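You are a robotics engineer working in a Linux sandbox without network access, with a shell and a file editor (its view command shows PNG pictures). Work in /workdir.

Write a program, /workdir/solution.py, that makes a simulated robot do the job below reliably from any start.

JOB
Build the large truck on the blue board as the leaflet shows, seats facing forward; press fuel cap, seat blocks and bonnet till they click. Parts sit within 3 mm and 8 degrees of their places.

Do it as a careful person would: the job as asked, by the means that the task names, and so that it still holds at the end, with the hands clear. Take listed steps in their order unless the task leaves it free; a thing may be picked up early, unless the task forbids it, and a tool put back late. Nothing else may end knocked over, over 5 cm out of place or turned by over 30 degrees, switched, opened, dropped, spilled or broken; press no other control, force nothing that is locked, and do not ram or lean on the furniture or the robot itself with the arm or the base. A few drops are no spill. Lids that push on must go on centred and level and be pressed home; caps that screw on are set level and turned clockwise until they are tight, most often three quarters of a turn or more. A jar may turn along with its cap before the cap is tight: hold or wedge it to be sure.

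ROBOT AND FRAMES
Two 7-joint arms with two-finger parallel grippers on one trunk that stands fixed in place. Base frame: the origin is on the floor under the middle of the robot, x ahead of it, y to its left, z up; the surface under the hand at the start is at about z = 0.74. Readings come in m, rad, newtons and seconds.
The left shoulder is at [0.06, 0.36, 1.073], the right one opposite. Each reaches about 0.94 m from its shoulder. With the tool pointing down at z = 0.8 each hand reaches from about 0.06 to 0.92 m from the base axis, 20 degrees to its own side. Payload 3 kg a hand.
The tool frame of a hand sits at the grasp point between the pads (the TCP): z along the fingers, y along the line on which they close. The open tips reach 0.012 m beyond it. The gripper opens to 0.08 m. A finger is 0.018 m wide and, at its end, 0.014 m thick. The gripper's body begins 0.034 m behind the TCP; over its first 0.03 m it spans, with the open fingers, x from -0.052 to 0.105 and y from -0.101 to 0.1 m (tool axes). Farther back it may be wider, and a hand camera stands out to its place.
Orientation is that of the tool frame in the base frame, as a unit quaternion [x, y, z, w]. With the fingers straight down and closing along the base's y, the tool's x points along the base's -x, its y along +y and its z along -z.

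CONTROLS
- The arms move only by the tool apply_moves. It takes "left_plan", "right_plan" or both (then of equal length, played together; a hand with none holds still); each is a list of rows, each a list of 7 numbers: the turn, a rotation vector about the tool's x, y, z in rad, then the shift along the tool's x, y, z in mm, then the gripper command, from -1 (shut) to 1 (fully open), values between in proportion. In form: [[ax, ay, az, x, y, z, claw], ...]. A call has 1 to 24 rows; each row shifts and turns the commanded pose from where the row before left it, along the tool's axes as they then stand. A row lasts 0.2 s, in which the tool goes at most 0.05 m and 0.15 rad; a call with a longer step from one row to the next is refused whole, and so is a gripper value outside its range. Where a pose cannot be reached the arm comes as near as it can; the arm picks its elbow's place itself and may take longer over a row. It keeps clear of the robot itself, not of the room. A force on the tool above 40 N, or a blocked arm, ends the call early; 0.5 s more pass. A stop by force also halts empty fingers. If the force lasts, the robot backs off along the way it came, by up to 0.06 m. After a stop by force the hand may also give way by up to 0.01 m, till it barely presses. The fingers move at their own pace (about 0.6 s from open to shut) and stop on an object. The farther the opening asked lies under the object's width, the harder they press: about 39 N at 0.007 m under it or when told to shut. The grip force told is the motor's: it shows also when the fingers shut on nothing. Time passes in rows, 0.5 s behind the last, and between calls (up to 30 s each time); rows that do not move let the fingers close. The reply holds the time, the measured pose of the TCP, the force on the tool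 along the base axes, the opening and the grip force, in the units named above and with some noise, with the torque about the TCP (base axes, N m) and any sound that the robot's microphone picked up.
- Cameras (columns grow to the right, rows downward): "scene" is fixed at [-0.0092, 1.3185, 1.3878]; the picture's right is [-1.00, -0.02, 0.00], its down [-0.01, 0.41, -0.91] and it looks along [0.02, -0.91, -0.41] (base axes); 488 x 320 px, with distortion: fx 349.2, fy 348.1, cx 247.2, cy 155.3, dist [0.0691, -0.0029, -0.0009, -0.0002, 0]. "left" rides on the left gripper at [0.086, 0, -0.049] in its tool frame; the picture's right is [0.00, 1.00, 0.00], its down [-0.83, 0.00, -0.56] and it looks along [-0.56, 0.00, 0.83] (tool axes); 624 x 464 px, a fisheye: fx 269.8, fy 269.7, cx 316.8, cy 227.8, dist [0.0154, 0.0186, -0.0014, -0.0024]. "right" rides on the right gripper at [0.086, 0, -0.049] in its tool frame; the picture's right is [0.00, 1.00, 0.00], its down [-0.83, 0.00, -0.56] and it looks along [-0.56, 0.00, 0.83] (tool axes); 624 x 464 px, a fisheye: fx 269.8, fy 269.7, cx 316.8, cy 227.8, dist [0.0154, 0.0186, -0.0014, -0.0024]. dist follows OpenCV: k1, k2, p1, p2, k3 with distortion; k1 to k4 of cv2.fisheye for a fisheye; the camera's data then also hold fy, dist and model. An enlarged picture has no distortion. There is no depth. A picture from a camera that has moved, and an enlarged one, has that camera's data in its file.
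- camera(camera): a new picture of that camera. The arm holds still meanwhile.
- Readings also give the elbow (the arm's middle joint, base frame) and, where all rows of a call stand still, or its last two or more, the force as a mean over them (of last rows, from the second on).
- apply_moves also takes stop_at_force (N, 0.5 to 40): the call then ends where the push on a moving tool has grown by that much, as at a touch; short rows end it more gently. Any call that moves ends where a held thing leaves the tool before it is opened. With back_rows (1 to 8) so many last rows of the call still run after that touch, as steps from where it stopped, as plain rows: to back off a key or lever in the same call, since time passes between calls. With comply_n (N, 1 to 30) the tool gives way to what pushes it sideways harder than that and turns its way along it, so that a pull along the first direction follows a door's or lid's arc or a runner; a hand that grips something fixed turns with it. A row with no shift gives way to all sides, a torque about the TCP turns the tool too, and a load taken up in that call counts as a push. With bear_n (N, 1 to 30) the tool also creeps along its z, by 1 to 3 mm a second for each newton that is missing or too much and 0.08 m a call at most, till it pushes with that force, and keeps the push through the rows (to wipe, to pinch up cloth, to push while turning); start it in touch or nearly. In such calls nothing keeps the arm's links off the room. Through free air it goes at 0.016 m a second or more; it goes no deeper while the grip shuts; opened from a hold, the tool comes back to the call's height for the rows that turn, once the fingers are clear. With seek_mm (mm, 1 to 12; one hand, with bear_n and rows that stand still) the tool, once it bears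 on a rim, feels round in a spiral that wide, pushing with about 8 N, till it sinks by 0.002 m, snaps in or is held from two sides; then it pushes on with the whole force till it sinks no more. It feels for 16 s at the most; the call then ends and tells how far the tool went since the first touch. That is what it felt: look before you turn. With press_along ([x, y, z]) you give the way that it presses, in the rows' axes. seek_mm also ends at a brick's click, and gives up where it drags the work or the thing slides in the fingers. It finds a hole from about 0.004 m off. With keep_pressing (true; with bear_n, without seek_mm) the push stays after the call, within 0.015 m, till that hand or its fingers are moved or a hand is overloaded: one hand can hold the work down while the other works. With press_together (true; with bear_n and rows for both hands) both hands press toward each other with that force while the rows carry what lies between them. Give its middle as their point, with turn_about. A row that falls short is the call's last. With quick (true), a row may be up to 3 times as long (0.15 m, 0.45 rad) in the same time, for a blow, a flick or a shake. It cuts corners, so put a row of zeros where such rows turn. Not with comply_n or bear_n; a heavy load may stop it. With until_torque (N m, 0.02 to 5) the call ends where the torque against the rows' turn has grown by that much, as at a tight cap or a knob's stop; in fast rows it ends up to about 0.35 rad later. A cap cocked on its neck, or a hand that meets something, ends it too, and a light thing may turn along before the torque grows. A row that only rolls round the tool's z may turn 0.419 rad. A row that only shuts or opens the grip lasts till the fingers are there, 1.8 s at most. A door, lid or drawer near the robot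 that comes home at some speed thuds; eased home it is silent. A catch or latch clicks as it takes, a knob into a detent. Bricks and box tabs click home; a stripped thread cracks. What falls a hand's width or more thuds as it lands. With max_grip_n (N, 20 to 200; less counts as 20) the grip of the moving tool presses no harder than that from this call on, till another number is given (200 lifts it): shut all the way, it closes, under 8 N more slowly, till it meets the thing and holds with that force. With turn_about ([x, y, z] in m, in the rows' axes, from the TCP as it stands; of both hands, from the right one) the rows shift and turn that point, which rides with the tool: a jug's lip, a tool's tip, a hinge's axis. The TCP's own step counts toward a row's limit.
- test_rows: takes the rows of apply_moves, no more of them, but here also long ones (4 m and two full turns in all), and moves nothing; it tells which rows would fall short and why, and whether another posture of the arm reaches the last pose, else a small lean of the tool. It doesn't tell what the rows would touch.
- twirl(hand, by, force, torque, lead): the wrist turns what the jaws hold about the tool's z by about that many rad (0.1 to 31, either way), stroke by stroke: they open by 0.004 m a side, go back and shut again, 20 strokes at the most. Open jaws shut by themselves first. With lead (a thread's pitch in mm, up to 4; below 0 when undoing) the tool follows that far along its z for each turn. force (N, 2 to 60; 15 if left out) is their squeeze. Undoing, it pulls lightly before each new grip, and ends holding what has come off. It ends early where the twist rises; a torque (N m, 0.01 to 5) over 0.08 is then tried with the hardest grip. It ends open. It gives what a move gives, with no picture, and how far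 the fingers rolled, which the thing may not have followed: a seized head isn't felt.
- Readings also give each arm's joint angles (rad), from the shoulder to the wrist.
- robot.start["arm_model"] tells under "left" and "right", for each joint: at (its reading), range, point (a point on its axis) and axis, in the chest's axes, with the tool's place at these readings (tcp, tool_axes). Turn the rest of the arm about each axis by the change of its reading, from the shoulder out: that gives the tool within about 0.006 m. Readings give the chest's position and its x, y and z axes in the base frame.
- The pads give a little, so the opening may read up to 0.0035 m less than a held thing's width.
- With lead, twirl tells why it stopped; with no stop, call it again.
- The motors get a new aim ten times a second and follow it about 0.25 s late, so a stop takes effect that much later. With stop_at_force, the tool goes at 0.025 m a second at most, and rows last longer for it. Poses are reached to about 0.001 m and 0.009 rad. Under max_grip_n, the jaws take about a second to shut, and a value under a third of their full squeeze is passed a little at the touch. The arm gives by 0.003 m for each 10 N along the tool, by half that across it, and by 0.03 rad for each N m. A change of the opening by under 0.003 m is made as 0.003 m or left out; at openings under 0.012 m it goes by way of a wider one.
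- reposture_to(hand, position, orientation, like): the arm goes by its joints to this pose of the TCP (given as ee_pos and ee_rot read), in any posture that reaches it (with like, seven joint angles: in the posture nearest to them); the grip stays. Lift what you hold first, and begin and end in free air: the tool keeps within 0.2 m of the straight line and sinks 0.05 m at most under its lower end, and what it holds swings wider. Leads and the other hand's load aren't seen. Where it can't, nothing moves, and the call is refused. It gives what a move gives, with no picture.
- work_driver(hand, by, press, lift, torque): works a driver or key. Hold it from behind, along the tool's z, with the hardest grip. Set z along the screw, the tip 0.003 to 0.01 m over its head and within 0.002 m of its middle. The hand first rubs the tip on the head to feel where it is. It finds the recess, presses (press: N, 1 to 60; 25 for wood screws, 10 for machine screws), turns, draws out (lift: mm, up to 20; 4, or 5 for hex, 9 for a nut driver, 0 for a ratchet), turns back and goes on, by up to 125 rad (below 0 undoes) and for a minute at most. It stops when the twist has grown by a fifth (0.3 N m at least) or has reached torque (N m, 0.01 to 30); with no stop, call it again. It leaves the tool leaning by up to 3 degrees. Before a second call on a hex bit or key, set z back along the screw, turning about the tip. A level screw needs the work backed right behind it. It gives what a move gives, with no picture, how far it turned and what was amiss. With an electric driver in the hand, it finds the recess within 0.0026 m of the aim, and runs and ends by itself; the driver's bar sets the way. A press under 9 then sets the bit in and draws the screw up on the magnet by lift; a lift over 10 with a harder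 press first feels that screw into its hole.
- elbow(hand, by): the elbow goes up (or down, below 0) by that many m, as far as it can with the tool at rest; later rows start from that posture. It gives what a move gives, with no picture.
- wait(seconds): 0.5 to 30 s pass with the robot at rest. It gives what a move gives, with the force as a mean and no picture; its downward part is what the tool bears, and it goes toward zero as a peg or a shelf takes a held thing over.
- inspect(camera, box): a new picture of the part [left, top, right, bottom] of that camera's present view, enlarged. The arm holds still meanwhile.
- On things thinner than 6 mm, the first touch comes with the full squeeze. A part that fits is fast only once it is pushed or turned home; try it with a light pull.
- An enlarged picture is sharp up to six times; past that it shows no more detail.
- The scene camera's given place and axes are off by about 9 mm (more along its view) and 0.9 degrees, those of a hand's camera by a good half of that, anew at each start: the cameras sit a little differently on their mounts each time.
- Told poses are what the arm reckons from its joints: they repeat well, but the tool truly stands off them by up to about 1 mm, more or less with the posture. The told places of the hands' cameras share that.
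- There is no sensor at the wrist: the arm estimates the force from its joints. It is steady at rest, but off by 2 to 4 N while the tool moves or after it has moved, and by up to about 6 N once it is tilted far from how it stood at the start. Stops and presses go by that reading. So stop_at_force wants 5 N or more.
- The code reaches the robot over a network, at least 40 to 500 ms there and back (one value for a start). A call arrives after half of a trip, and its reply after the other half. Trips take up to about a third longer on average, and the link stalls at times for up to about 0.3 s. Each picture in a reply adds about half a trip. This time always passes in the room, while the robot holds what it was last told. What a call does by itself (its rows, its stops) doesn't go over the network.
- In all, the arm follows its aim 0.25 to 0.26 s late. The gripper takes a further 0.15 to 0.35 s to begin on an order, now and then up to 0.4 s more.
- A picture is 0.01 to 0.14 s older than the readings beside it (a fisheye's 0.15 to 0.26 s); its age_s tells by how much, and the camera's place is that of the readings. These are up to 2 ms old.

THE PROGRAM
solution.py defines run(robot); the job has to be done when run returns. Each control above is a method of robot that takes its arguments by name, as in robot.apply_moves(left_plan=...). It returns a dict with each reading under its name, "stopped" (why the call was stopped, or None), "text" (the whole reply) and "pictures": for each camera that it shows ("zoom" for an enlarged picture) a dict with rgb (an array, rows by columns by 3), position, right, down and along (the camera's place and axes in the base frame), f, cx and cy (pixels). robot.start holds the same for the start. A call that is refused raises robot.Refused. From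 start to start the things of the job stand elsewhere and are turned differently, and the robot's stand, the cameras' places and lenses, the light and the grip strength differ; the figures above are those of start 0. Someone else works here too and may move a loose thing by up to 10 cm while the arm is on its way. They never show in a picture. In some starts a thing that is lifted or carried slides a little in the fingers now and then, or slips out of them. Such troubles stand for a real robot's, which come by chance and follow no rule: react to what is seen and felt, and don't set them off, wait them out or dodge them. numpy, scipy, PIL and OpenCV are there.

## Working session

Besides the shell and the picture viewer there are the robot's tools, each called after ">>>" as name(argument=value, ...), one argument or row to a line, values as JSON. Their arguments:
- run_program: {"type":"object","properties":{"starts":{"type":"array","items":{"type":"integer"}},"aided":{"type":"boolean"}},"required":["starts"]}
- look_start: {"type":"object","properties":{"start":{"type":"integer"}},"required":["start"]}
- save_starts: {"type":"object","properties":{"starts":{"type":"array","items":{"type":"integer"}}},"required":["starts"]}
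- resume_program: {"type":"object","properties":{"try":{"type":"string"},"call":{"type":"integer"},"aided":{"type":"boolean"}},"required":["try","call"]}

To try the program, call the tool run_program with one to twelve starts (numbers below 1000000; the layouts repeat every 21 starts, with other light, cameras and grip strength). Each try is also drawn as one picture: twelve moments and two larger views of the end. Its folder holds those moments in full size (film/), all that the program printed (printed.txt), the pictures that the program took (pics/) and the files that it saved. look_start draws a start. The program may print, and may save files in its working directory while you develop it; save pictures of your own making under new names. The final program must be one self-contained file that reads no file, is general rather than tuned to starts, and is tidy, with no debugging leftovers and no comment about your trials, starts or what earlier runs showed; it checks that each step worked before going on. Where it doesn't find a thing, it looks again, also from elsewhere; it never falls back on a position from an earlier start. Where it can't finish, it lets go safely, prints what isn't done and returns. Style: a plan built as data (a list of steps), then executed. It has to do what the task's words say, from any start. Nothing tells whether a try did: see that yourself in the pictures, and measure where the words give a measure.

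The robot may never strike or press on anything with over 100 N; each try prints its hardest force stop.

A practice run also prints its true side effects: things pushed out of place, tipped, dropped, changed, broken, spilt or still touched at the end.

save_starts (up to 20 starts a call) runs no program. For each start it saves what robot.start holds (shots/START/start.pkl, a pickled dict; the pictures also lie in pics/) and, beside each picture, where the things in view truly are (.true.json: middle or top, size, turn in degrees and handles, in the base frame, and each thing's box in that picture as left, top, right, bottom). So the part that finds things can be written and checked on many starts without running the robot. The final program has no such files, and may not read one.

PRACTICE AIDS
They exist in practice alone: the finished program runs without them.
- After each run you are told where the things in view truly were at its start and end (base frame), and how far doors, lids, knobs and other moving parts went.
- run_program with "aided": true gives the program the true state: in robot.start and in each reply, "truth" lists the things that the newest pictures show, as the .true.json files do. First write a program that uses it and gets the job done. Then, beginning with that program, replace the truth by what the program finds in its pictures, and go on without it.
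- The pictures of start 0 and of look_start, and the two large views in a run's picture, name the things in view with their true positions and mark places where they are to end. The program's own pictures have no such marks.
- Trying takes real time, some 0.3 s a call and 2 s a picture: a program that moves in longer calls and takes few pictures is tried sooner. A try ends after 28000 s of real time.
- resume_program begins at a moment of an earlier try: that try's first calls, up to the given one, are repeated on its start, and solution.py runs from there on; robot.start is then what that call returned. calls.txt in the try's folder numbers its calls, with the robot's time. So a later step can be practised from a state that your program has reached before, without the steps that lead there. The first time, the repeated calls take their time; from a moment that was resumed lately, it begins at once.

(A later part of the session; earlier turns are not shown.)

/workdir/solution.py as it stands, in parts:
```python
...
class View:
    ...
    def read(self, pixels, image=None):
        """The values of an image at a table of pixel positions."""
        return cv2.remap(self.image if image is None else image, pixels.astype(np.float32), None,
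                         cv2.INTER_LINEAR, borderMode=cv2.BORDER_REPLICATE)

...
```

>>> run_program(
  starts=[4200,4222,4246,4271,4300,4325],
  aided=false,
)

```text
start 4200: the program ran to its end; ended at 1769 s after 764 calls; force stops 0; side effects: none; picture: runs/042_start4200/film.png
truly, at the start (base frame, m): black dashboard middle [0.261, 0.241, 0.772], turned 14.0 degrees; green truck seat middle [0.38, 0.478, 0.76], turned 30.0 degrees; green truck seat middle [0.348, 0.263, 0.766], turned -98.0 degrees; green truck seat middle [0.273, -0.138, 0.766], turned -77.0 degrees; green truck seat middle [0.573, 0.12, 0.76], turned 94.0 degrees; grey engine block middle [0.571, -0.311, 0.754], turned 76.0 degrees; truck windscreen middle [0.355, 0.446, 0.774], turned -90.0 degrees; cab back panel middle [0.355, 0.359, 0.774], turned -90.0 degrees; cab door panel middle [0.55, 0.42, 0.781], turned -90.0 degrees; cab door panel middle [0.55, 0.31, 0.781], turned -90.0 degrees; cab door panel middle [0.485, 0.42, 0.781], turned -90.0 degrees; cab door panel middle [0.485, 0.31, 0.781], turned -90.0 degrees; cab roof middle [0.323, -0.284, 0.756], turned -78.0 degrees; large spare tyre middle [0.547, -0.196, 0.755], turned -86.0 degrees; red fuel cap middle [0.27, 0.101, 0.752], turned 36.0 degrees; slotted seat block middle [0.483, -0.302, 0.754], turned -72.0 degrees
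truly, at the end (base frame, m): black dashboard middle [0.465, 0.021, 0.804], turned -90.0 degrees; green truck seat middle [0.492, 0.055, 0.813], turned -90.0 degrees; green truck seat middle [0.437, 0.103, 0.813], turned -90.0 degrees; green truck seat middle [0.493, 0.103, 0.813], turned -90.0 degrees; green truck seat middle [0.437, 0.054, 0.813], turned -90.0 degrees; grey engine block middle [0.465, -0.042, 0.8], turned 90.0 degrees; truck windscreen middle [0.465, 0.003, 0.822], turned -90.0 degrees; cab back panel middle [0.465, 0.126, 0.822], turned -90.0 degrees; cab door panel middle [0.522, 0.093, 0.813], turned -90.0 degrees; cab door panel middle [0.407, 0.093, 0.813], turned -90.0 degrees; cab door panel middle [0.522, 0.036, 0.813], turned -90.0 degrees; cab door panel middle [0.407, 0.036, 0.813], turned -90.0 degrees; cab roof middle [0.465, 0.065, 0.856], turned -90.0 degrees; large spare tyre middle [0.465, 0.172, 0.809], turned -50.0 degrees; red fuel cap middle [0.414, 0.153, 0.818], turned -152.0 degrees; slotted seat block middle [0.493, 0.103, 0.786], turned -90.0 degrees
The truck is built.

start 4222: the program ran to its end; ended at 1891 s after 752 calls; force stops 0; side effects: none; picture: runs/042_start4222/film.png
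truly, at the start (base frame, m): black dashboard middle [0.435, 0.29, 0.772], turned 149.0 degrees; green truck seat middle [0.239, 0.246, 0.755], turned 161.0 degrees; green truck seat middle [0.618, 0.166, 0.755], turned -174.0 degrees; green truck seat middle [0.234, 0.193, 0.755], turned 167.0 degrees; green truck seat middle [0.411, -0.135, 0.765], turned -12.0 degrees; grey engine block middle [0.588, -0.098, 0.754], turned -20.0 degrees; truck windscreen middle [0.355, 0.446, 0.774], turned -90.0 degrees; cab back panel middle [0.355, 0.359, 0.774], turned -90.0 degrees; cab door panel middle [0.55, 0.42, 0.781], turned -90.0 degrees; cab door panel middle [0.55, 0.31, 0.781], turned -90.0 degrees; cab door panel middle [0.485, 0.42, 0.781], turned -90.0 degrees; cab door panel middle [0.485, 0.31, 0.781], turned -90.0 degrees; cab roof middle [0.333, -0.298, 0.756], turned -22.0 degrees; large spare tyre middle [0.485, -0.332, 0.755], turned -173.0 degrees; red fuel cap middle [0.267, 0.028, 0.752], turned -163.0 degrees; slotted seat block middle [0.583, 0.082, 0.754], turned 88.0 degrees
truly, at the end (base frame, m): black dashboard middle [0.467, 0.018, 0.804], turned -90.0 degrees; green truck seat middle [0.438, 0.1, 0.813], turned -90.0 degrees; green truck seat middle [0.494, 0.052, 0.813], turned -90.0 degrees; green truck seat middle [0.438, 0.052, 0.813], turned -90.0 degrees; green truck seat middle [0.494, 0.1, 0.813], turned -90.0 degrees; grey engine block middle [0.467, -0.044, 0.8], turned 90.0 degrees; truck windscreen middle [0.467, 0.001, 0.822], turned -90.0 degrees; cab back panel middle [0.466, 0.123, 0.822], turned -90.0 degrees; cab door panel middle [0.523, 0.091, 0.813], turned -90.0 degrees; cab door panel middle [0.409, 0.09,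 0.813], turned -90.0 degrees; cab door panel middle [0.524, 0.034, 0.813], turned 90.0 degrees; cab door panel middle [0.409, 0.034, 0.813], turned -90.0 degrees; cab roof middle [0.467, 0.061, 0.856], turned 91.0 degrees; large spare tyre middle [0.465, 0.168, 0.809], turned 134.0 degrees; red fuel cap middle [0.415, 0.15, 0.818], turned 19.0 degrees; slotted seat block middle [0.438, 0.052, 0.786], turned 90.0 degrees
dashboard: the dashboard was not where it had been
The truck is built.

start 4246: the program ran to its end; ended at 1957 s after 810 calls; force stops 0; side effects: none; picture: runs/042_start4246/film.png
truly, at the start (base frame, m): black dashboard middle [0.566, 0.184, 0.772], turned 168.0 degrees; green truck seat middle [0.263, 0.285, 0.76], turned -165.0 degrees; green truck seat middle [0.437, 0.288, 0.76], turned -68.0 degrees; green truck seat middle [0.61, 0.041, 0.758], turned 0.0 degrees; green truck seat middle [0.263, 0.017, 0.76], turned -174.0 degrees; grey engine block middle [0.587, -0.263, 0.754], turned -127.0 degrees; truck windscreen middle [0.355, 0.446, 0.774], turned -90.0 degrees; cab back panel middle [0.355, 0.359, 0.774], turned -90.0 degrees; cab door panel middle [0.55, 0.42, 0.781], turned -90.0 degrees; cab door panel middle [0.55, 0.31, 0.781], turned -90.0 degrees; cab door panel middle [0.485, 0.42, 0.781], turned -90.0 degrees; cab door panel middle [0.485, 0.31, 0.781], turned -90.0 degrees; cab roof middle [0.349, -0.301, 0.756], turned 71.0 degrees; large spare tyre middle [0.488, -0.197, 0.755], turned -8.0 degrees; red fuel cap middle [0.274, -0.068, 0.752], turned 151.0 degrees; slotted seat block middle [0.358, -0.051, 0.754], turned -39.0 degrees
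truly, at the end (base frame, m): black dashboard middle [0.466, 0.021, 0.804], turned -90.0 degrees; green truck seat middle [0.493, 0.104, 0.813], turned -90.0 degrees; green truck seat middle [0.437, 0.055, 0.813], turned -90.0 degrees; green truck seat middle [0.494, 0.056, 0.813], turned -90.0 degrees; green truck seat middle [0.437, 0.103, 0.813], turned -90.0 degrees; grey engine block middle [0.466, -0.041, 0.8], turned -90.0 degrees; truck windscreen middle [0.466, 0.004, 0.822], turned -90.0 degrees; cab back panel middle [0.465, 0.127, 0.822], turned -90.0 degrees; cab door panel middle [0.523, 0.037, 0.813], turned -89.0 degrees; cab door panel middle [0.408, 0.037, 0.813], turned -90.0 degrees; cab door panel middle [0.522, 0.094, 0.813], turned -90.0 degrees; cab door panel middle [0.408, 0.093, 0.813], turned -90.0 degrees; cab roof middle [0.466, 0.065, 0.856], turned -90.0 degrees; large spare tyre middle [0.464, 0.172, 0.809], turned -49.0 degrees; red fuel cap middle [0.414, 0.153, 0.818], turned -168.0 degrees; slotted seat block middle [0.437, 0.103, 0.786], turned 90.0 degrees
bonnet: the bonnet sits badly
The truck is built.

start 4271: the program ran to its end; ended at 2196 s after 886 calls; force stops 0; side effects: none; picture: runs/042_start4271/film.png
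truly, at the start (base frame, m): black dashboard middle [0.505, 0.297, 0.772], turned -90.0 degrees; green truck seat middle [0.622, 0.243, 0.76], turned -22.0 degrees; green truck seat middle [0.422, 0.245, 0.76], turned 165.0 degrees; green truck seat middle [0.72, 0.112, 0.76], turned 66.0 degrees; green truck seat middle [0.694, -0.172, 0.76], turned -118.0 degrees; grey engine block middle [0.743, -0.379, 0.752], turned -6.0 degrees; truck windscreen middle [0.505, 0.446, 0.774], turned -90.0 degrees; cab back panel middle [0.505, 0.359, 0.774], turned -90.0 degrees; cab door panel middle [0.7, 0.42, 0.781], turned -90.0 degrees; cab door panel middle [0.7, 0.31, 0.781], turned -90.0 degrees; cab door panel middle [0.635, 0.42, 0.781], turned -90.0 degrees; cab door panel middle [0.635, 0.31, 0.781], turned -90.0 degrees; cab roof middle [0.469, -0.345, 0.755], turned 175.0 degrees; large spare tyre middle [0.625, -0.293, 0.755], turned -90.0 degrees; red fuel cap middle [0.436, 0.149, 0.752], turned 134.0 degrees; slotted seat block middle [0.638, -0.123, 0.754], turned 100.0 degrees
truly, at the end (base frame, m): black dashboard middle [0.616, 0.021, 0.804], turned -90.0 degrees; green truck seat middle [0.587, 0.103, 0.813], turned -90.0 degrees; green truck seat middle [0.644, 0.103, 0.813], turned -90.0 degrees; green truck seat middle [0.644, 0.055, 0.813], turned -90.0 degrees; green truck seat middle [0.587, 0.055, 0.813], turned -90.0 degrees; grey engine block middle [0.616, -0.041, 0.8], turned 90.0 degrees; truck windscreen middle [0.616, 0.004, 0.822], turned -90.0 degrees; cab back panel middle [0.616, 0.126, 0.822], turned -90.0 degrees; cab door panel middle [0.558, 0.093, 0.813], turned -90.0 degrees; cab door panel middle [0.558, 0.037, 0.813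], turned -90.0 degrees; cab door panel middle [0.673, 0.093, 0.813], turned -90.0 degrees; cab door panel middle [0.673, 0.037, 0.813], turned -90.0 degrees; cab roof middle [0.616, 0.066, 0.856], turned 90.0 degrees; large spare tyre middle [0.615, 0.172, 0.809], turned -110.0 degrees; red fuel cap middle [0.564, 0.153, 0.818], turned -102.0 degrees; slotted seat block middle [0.588, 0.055, 0.786], turned 90.0 degrees
fuel cap: the left hand was stopped: stopped in row 18 (left hand): the held thing left the tool; the commanded pose is now the measured one
dashboard: the left hand was stopped: stopped in row 14 (left hand): the held thing left the tool; the commanded pose is now the measured one
dashboard: the dashboard was not where it had been
dashboard: the dashboard was not where it had been
seat: the right hand was stopped: stopped in row 5 (right hand): the held thing left the tool; the commanded pose is now the measured one
The truck is built.

start 4300: the program ran to its end; ended at 2058 s after 803 calls; force stops 0; side effects: none; picture: runs/042_start4300/film.png
truly, at the start (base frame, m): black dashboard middle [0.517, 0.467, 0.769], turned -118.0 degrees; green truck seat middle [0.491, -0.092, 0.76], turned 94.0 degrees; green truck seat middle [0.55, 0.072, 0.772], turned 12.0 degrees; green truck seat middle [0.615, 0.24, 0.766], turned -4.0 degrees; green truck seat middle [0.707, -0.24, 0.76], turned -180.0 degrees; grey engine block middle [0.775, -0.341, 0.754], turned -42.0 degrees; truck windscreen middle [0.555, 0.396, 0.774], turned -90.0 degrees; cab back panel middle [0.555, 0.309, 0.774], turned -90.0 degrees; cab door panel middle [0.75, 0.37, 0.781], turned -90.0 degrees; cab door panel middle [0.75, 0.26, 0.781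], turned -90.0 degrees; cab door panel middle [0.685, 0.37, 0.781], turned -90.0 degrees; cab door panel middle [0.685, 0.26, 0.781], turned -90.0 degrees; cab roof middle [0.552, -0.323, 0.756], turned -90.0 degrees; large spare tyre middle [0.675, -0.343, 0.755], turned -90.0 degrees; red fuel cap middle [0.495, -0.01, 0.752], turned -123.0 degrees; slotted seat block middle [0.732, -0.276, 0.754], turned 125.0 degrees
truly, at the end (base frame, m): black dashboard middle [0.666, -0.029, 0.804], turned -90.0 degrees; green truck seat middle [0.638, 0.053, 0.813], turned -90.0 degrees; green truck seat middle [0.694, 0.053, 0.813], turned -90.0 degrees; green truck seat middle [0.638, 0.005, 0.813], turned -90.0 degrees; green truck seat middle [0.694, 0.005, 0.813], turned -90.0 degrees; grey engine block middle [0.666, -0.091, 0.8], turned 90.0 degrees; truck windscreen middle [0.666, -0.046, 0.822], turned -90.0 degrees; cab back panel middle [0.666, 0.076, 0.822], turned -90.0 degrees; cab door panel middle [0.724, -0.013, 0.813], turned -90.0 degrees; cab door panel middle [0.609, -0.013, 0.813], turned -90.0 degrees; cab door panel middle [0.723, 0.043, 0.813], turned -90.0 degrees; cab door panel middle [0.609, 0.043, 0.813], turned -90.0 degrees; cab roof middle [0.666, 0.015, 0.856], turned 90.0 degrees; large spare tyre middle [0.667, 0.122, 0.809], turned 40.0 degrees; red fuel cap middle [0.615, 0.103, 0.818], turned -152.0 degrees; slotted seat block middle [0.638, 0.053, 0.786], turned -90.0 degrees
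seat: the seat was not where it had been
roof: the right hand was stopped: stopped in row 12 (right hand): the held thing left the tool; the commanded pose is now the measured one
roof: the roof was not where it had been
The truck is built.

start 4325: the program ran to its end; ended at 1665 s after 749 calls; force stops 0; side effects: none; picture: runs/042_start4325/film.png
truly, at the start (base frame, m): black dashboard middle [0.651, 0.4, 0.772], turned -180.0 degrees; green truck seat middle [0.787, 0.03, 0.76], turned 3.0 degrees; green truck seat middle [0.766, -0.016, 0.768], turned 14.0 degrees; green truck seat middle [0.504, -0.146, 0.76], turned -4.0 degrees; green truck seat middle [0.499, 0.246, 0.768], turned 179.0 degrees; grey engine block middle [0.773, -0.282, 0.754], turned -131.0 degrees; truck windscreen middle [0.555, 0.396, 0.774], turned -90.0 degrees; cab back panel middle [0.555, 0.309, 0.774], turned -90.0 degrees; cab door panel middle [0.75, 0.37, 0.781], turned -90.0 degrees; cab door panel middle [0.75, 0.26, 0.781], turned -90.0 degrees; cab door panel middle [0.685, 0.37, 0.781], turned -90.0 degrees; cab door panel middle [0.685, 0.26, 0.781], turned -90.0 degrees; cab roof middle [0.552, -0.401, 0.756], turned 176.0 degrees; large spare tyre middle [0.683, -0.41, 0.755], turned -79.0 degrees; red fuel cap middle [0.544, 0.115, 0.752], turned 33.0 degrees; slotted seat block middle [0.786, -0.189, 0.754], turned 54.0 degrees
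truly, at the end (base frame, m): black dashboard middle [0.667, -0.028, 0.804], turned -90.0 degrees; green truck seat middle [0.695, 0.006, 0.813], turned -90.0 degrees; green truck seat middle [0.694, 0.054, 0.813], turned -90.0 degrees; grey engine block middle [0.666, -0.09, 0.8], turned -90.0 degrees; truck windscreen middle [0.667, -0.046, 0.822], turned -90.0 degrees; cab back panel middle [0.667, 0.077, 0.822], turned -90.0 degrees; cab door panel middle [0.724, 0.044, 0.813], turned -90.0 degrees; cab door panel middle [0.609, 0.044, 0.813], turned -90.0 degrees; cab door panel middle [0.724, -0.012, 0.813], turned -90.0 degrees; cab door panel middle [0.609, -0.013, 0.813], turned -90.0 degrees; cab roof middle [0.667, 0.015, 0.856], turned 90.0 degrees; large spare tyre middle [0.666, 0.123, 0.809], turned -80.0 degrees; red fuel cap middle [0.615, 0.104, 0.818], turned -71.0 degrees; slotted seat block middle [0.638, 0.006, 0.786], turned -90.0 degrees; slotted seat block middle [0.694, 0.006, 0.786], turned -90.0 degrees; slotted seat block middle [0.638, 0.054, 0.786], turned -90.0 degrees
seat: the right hand was stopped: stopped in row 4 (right hand): the held thing left the tool; the commanded pose is now the measured one
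engine: the right hand was stopped: stopped in row 8 (right hand): the held thing left the tool; the commanded pose is now the measured one
The truck is built.
```

```bash
cd /workdir; python3 - <<'E'
import cv2,numpy as np,glob,os
def load(f,label,s):
    im=cv2.imread(f); im=cv2.resize(im,(s,s),interpolation=cv2.INTER_AREA); cv2.putText(im,label,(5,22),0,0.7,(0,255,255),2); return im
runs=['041_start%d'%s for s in (3005,3022,3016,3038,3060,3075)]+['042_start%d'%s for s in (4200,4222,4246,4271,4300,4325)]
pics=lambda r:sorted(glob.glob(f'runs/{r}/pics/*_zoom.png'),key=lambda f:int(os.path.basename(f).split('_')[0]))
ims=[load(pics(r)[-1],r[9:],480) for r in runs]
cv2.imwrite('/tmp/a.png',np.vstack([np.hstack(ims[i:i+4]) for i in range(0,12,4)]))
P=pics('042_start4325')[-30:]
ims=[load(f,os.path.basename(f)[:3],300) for f in P]
cv2.imwrite('/tmp/b.png',np.vstack([np.hstack(ims[i:i+6]) for i in range(0,30,6)]))
E
```

```text
(no output)
```

View /tmp/a.png

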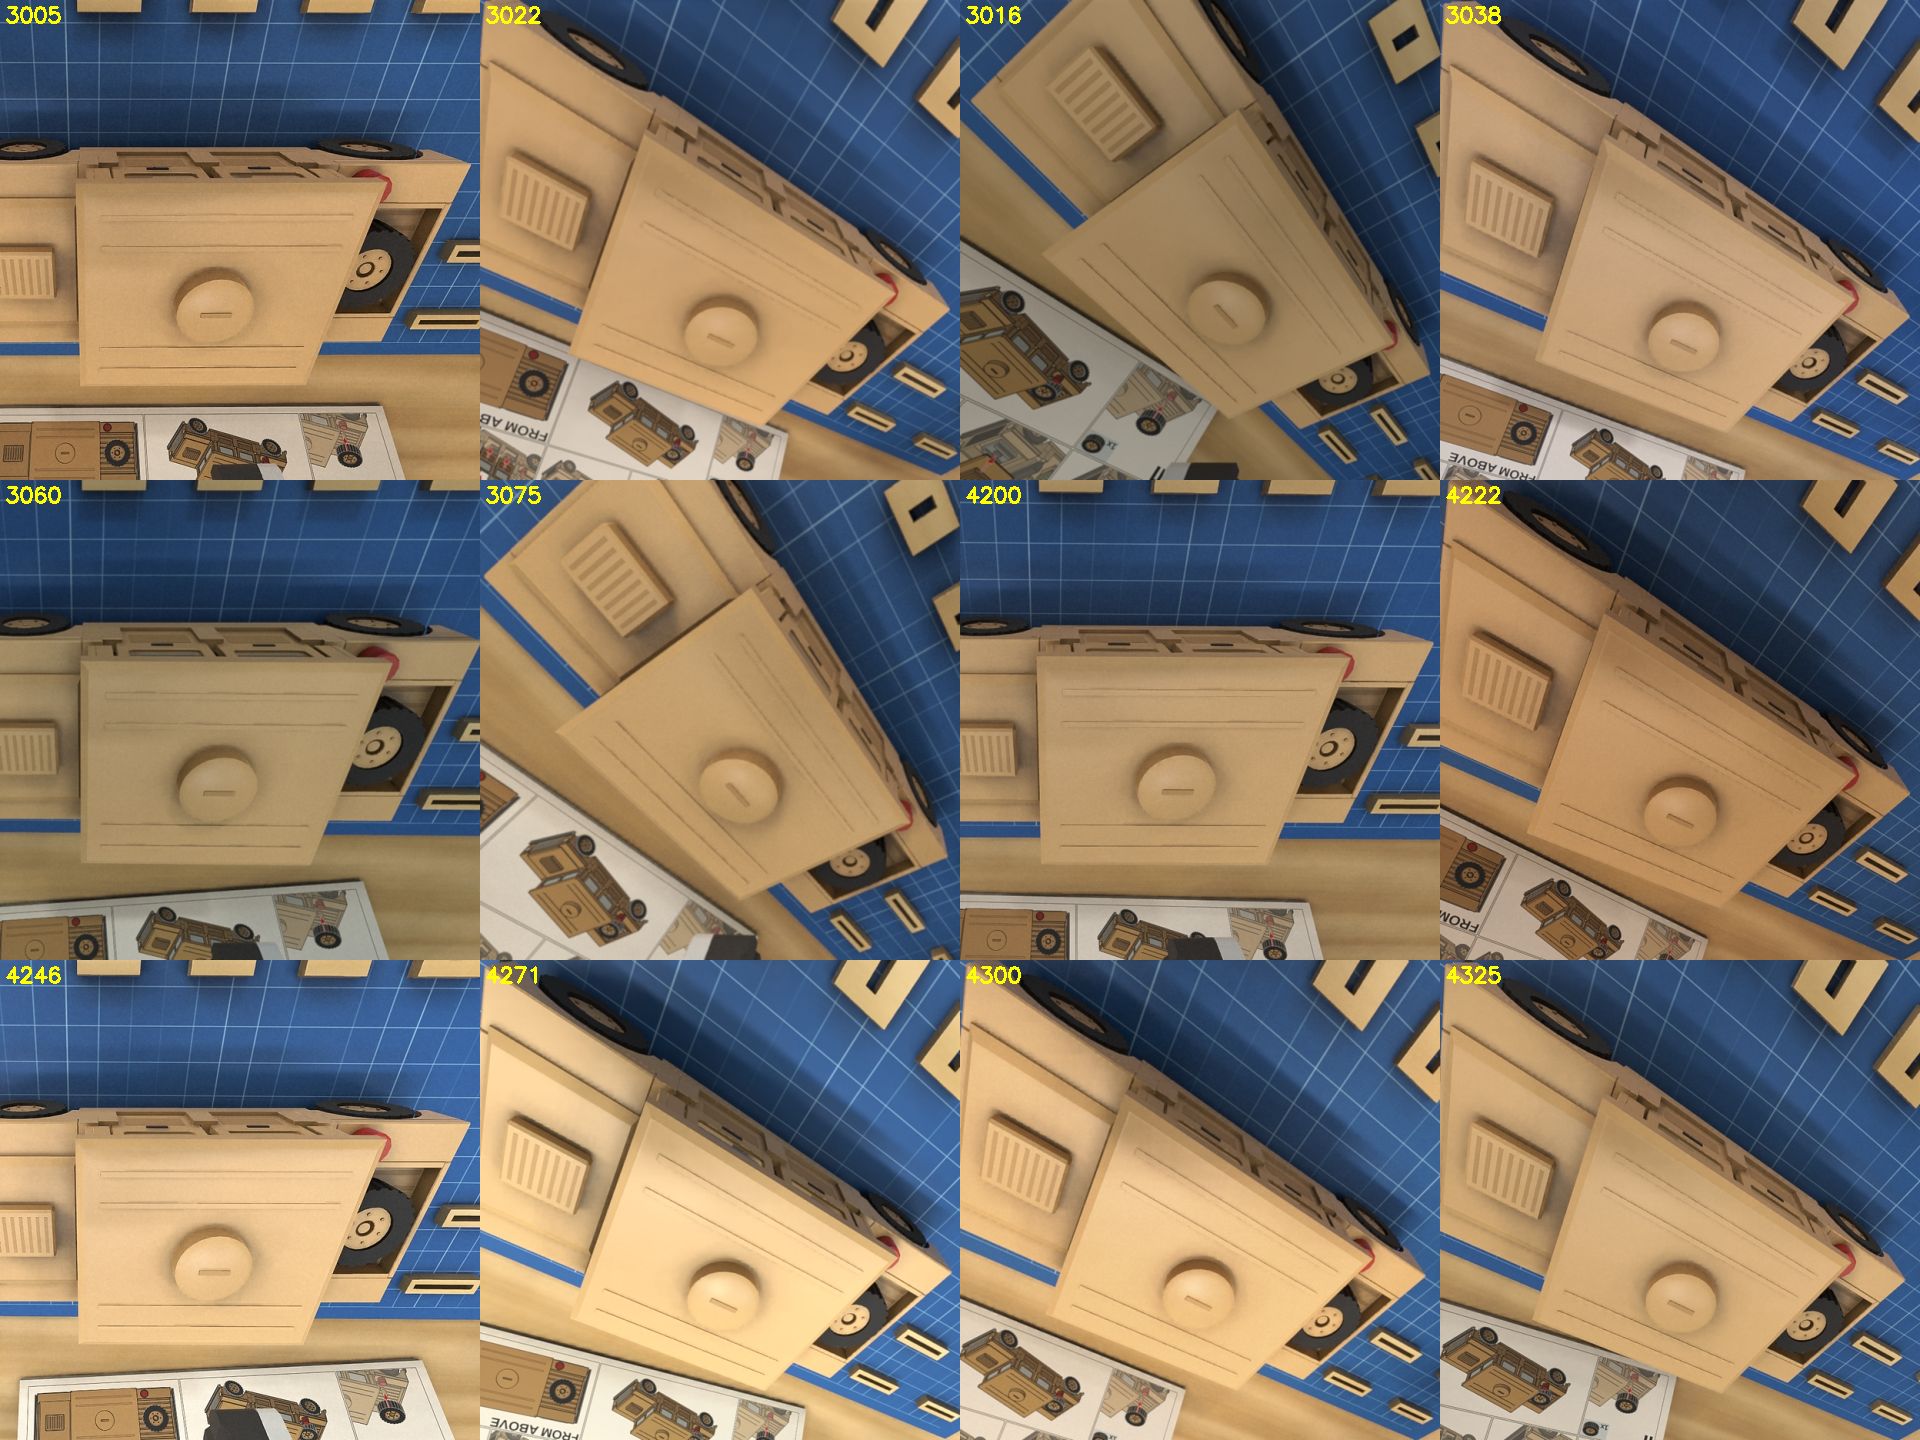

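View /tmp/b.png

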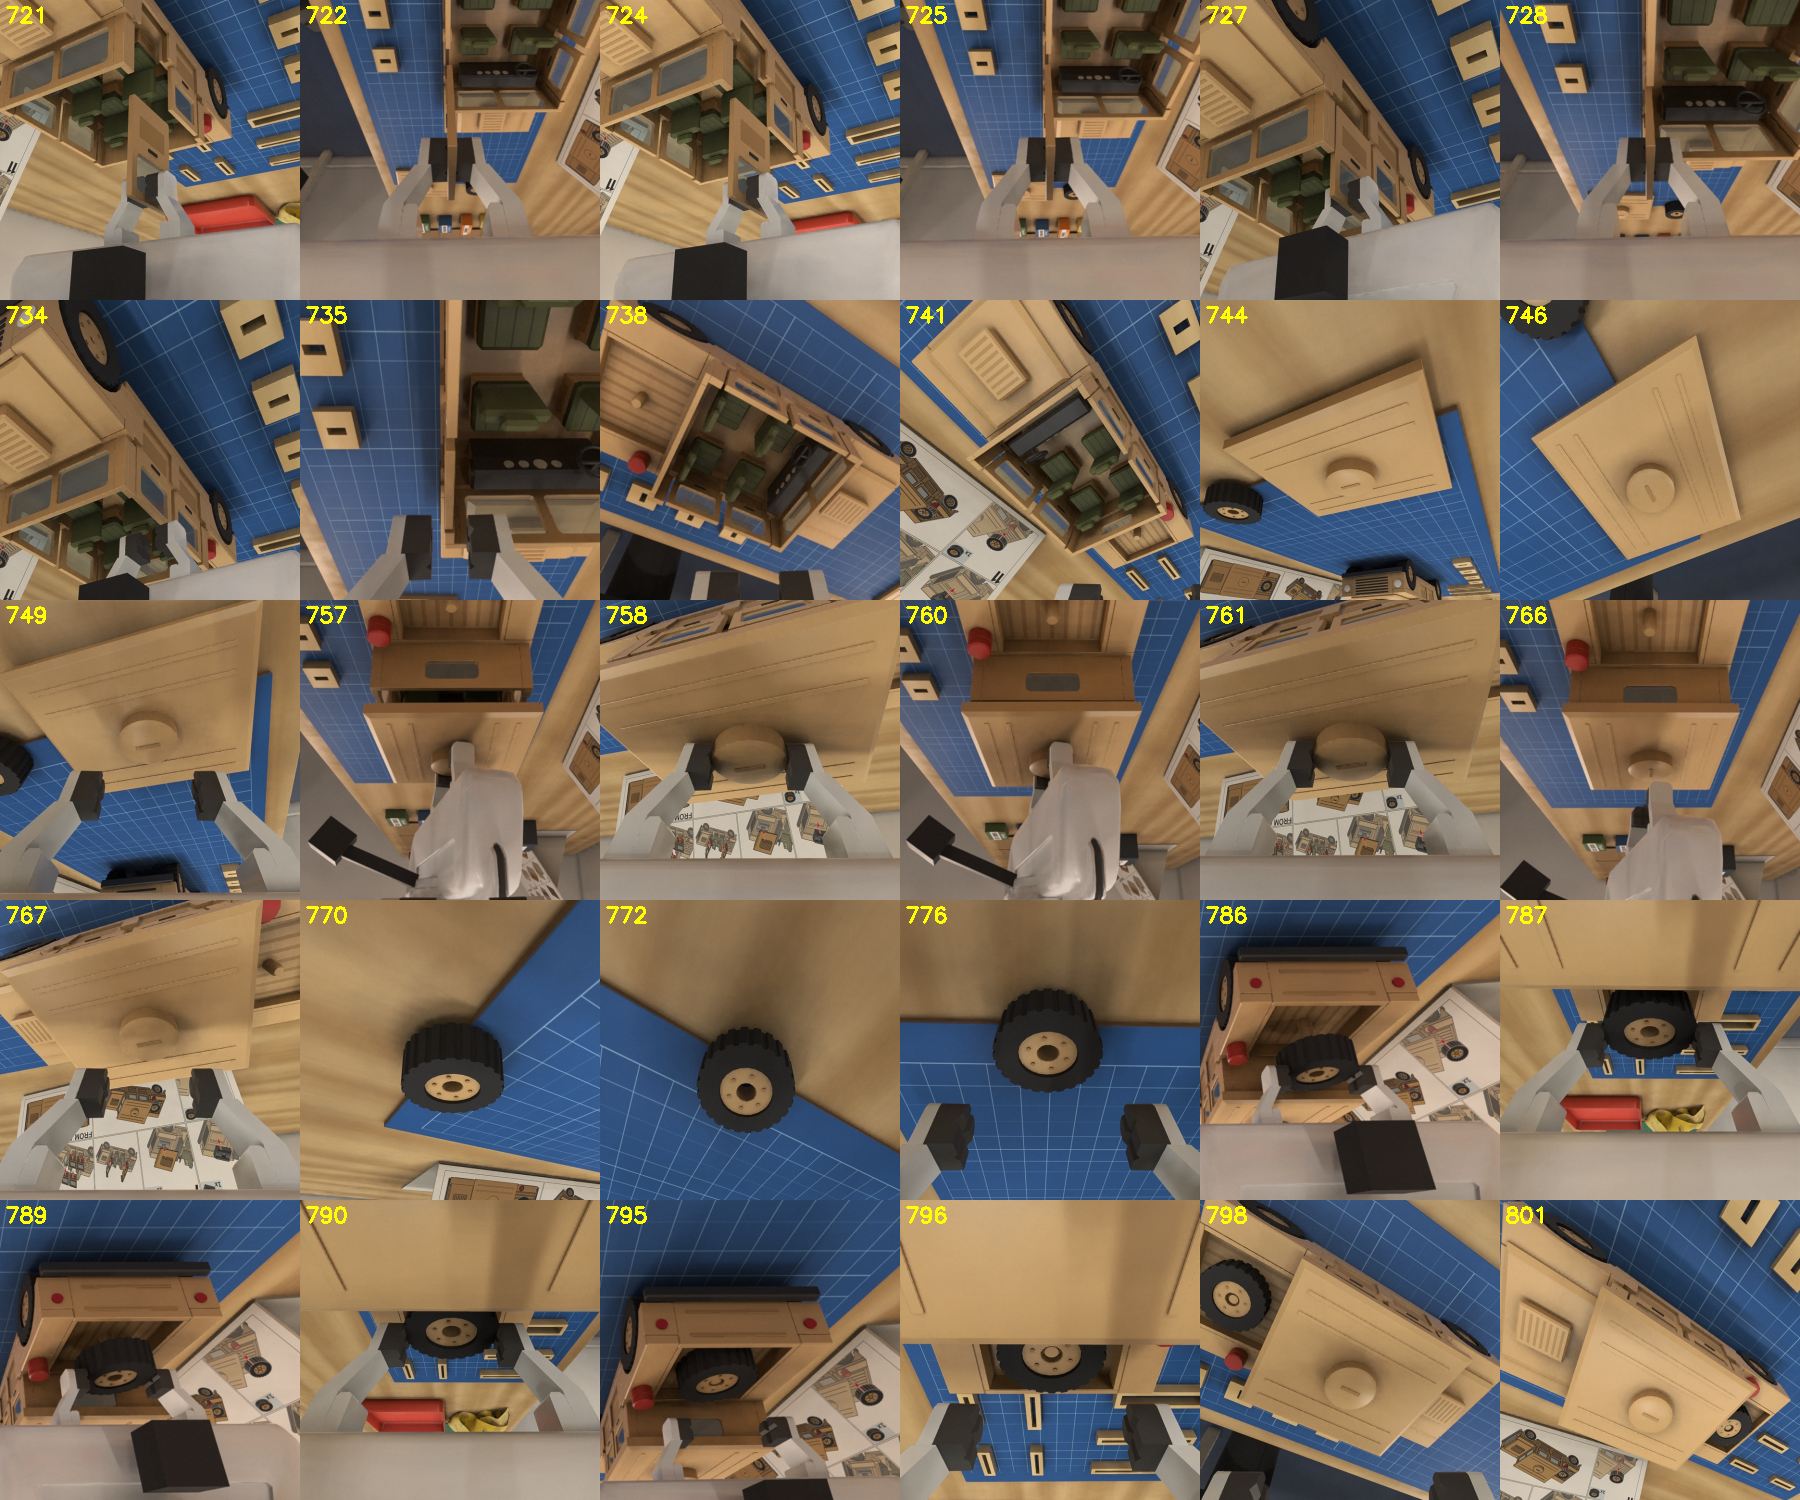

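```bash
cd /workdir && md5sum solution.py final_041.py && python3 -c "import ast;ast.parse(open('solution.py').read());print('parses')" && wc -l solution.py
```

```text
bb6d8bf6115fe73bd494c4a73b56c012  solution.py
bb6d8bf6115fe73bd494c4a73b56c012  final_041.py
parses
2626 solution.py
```

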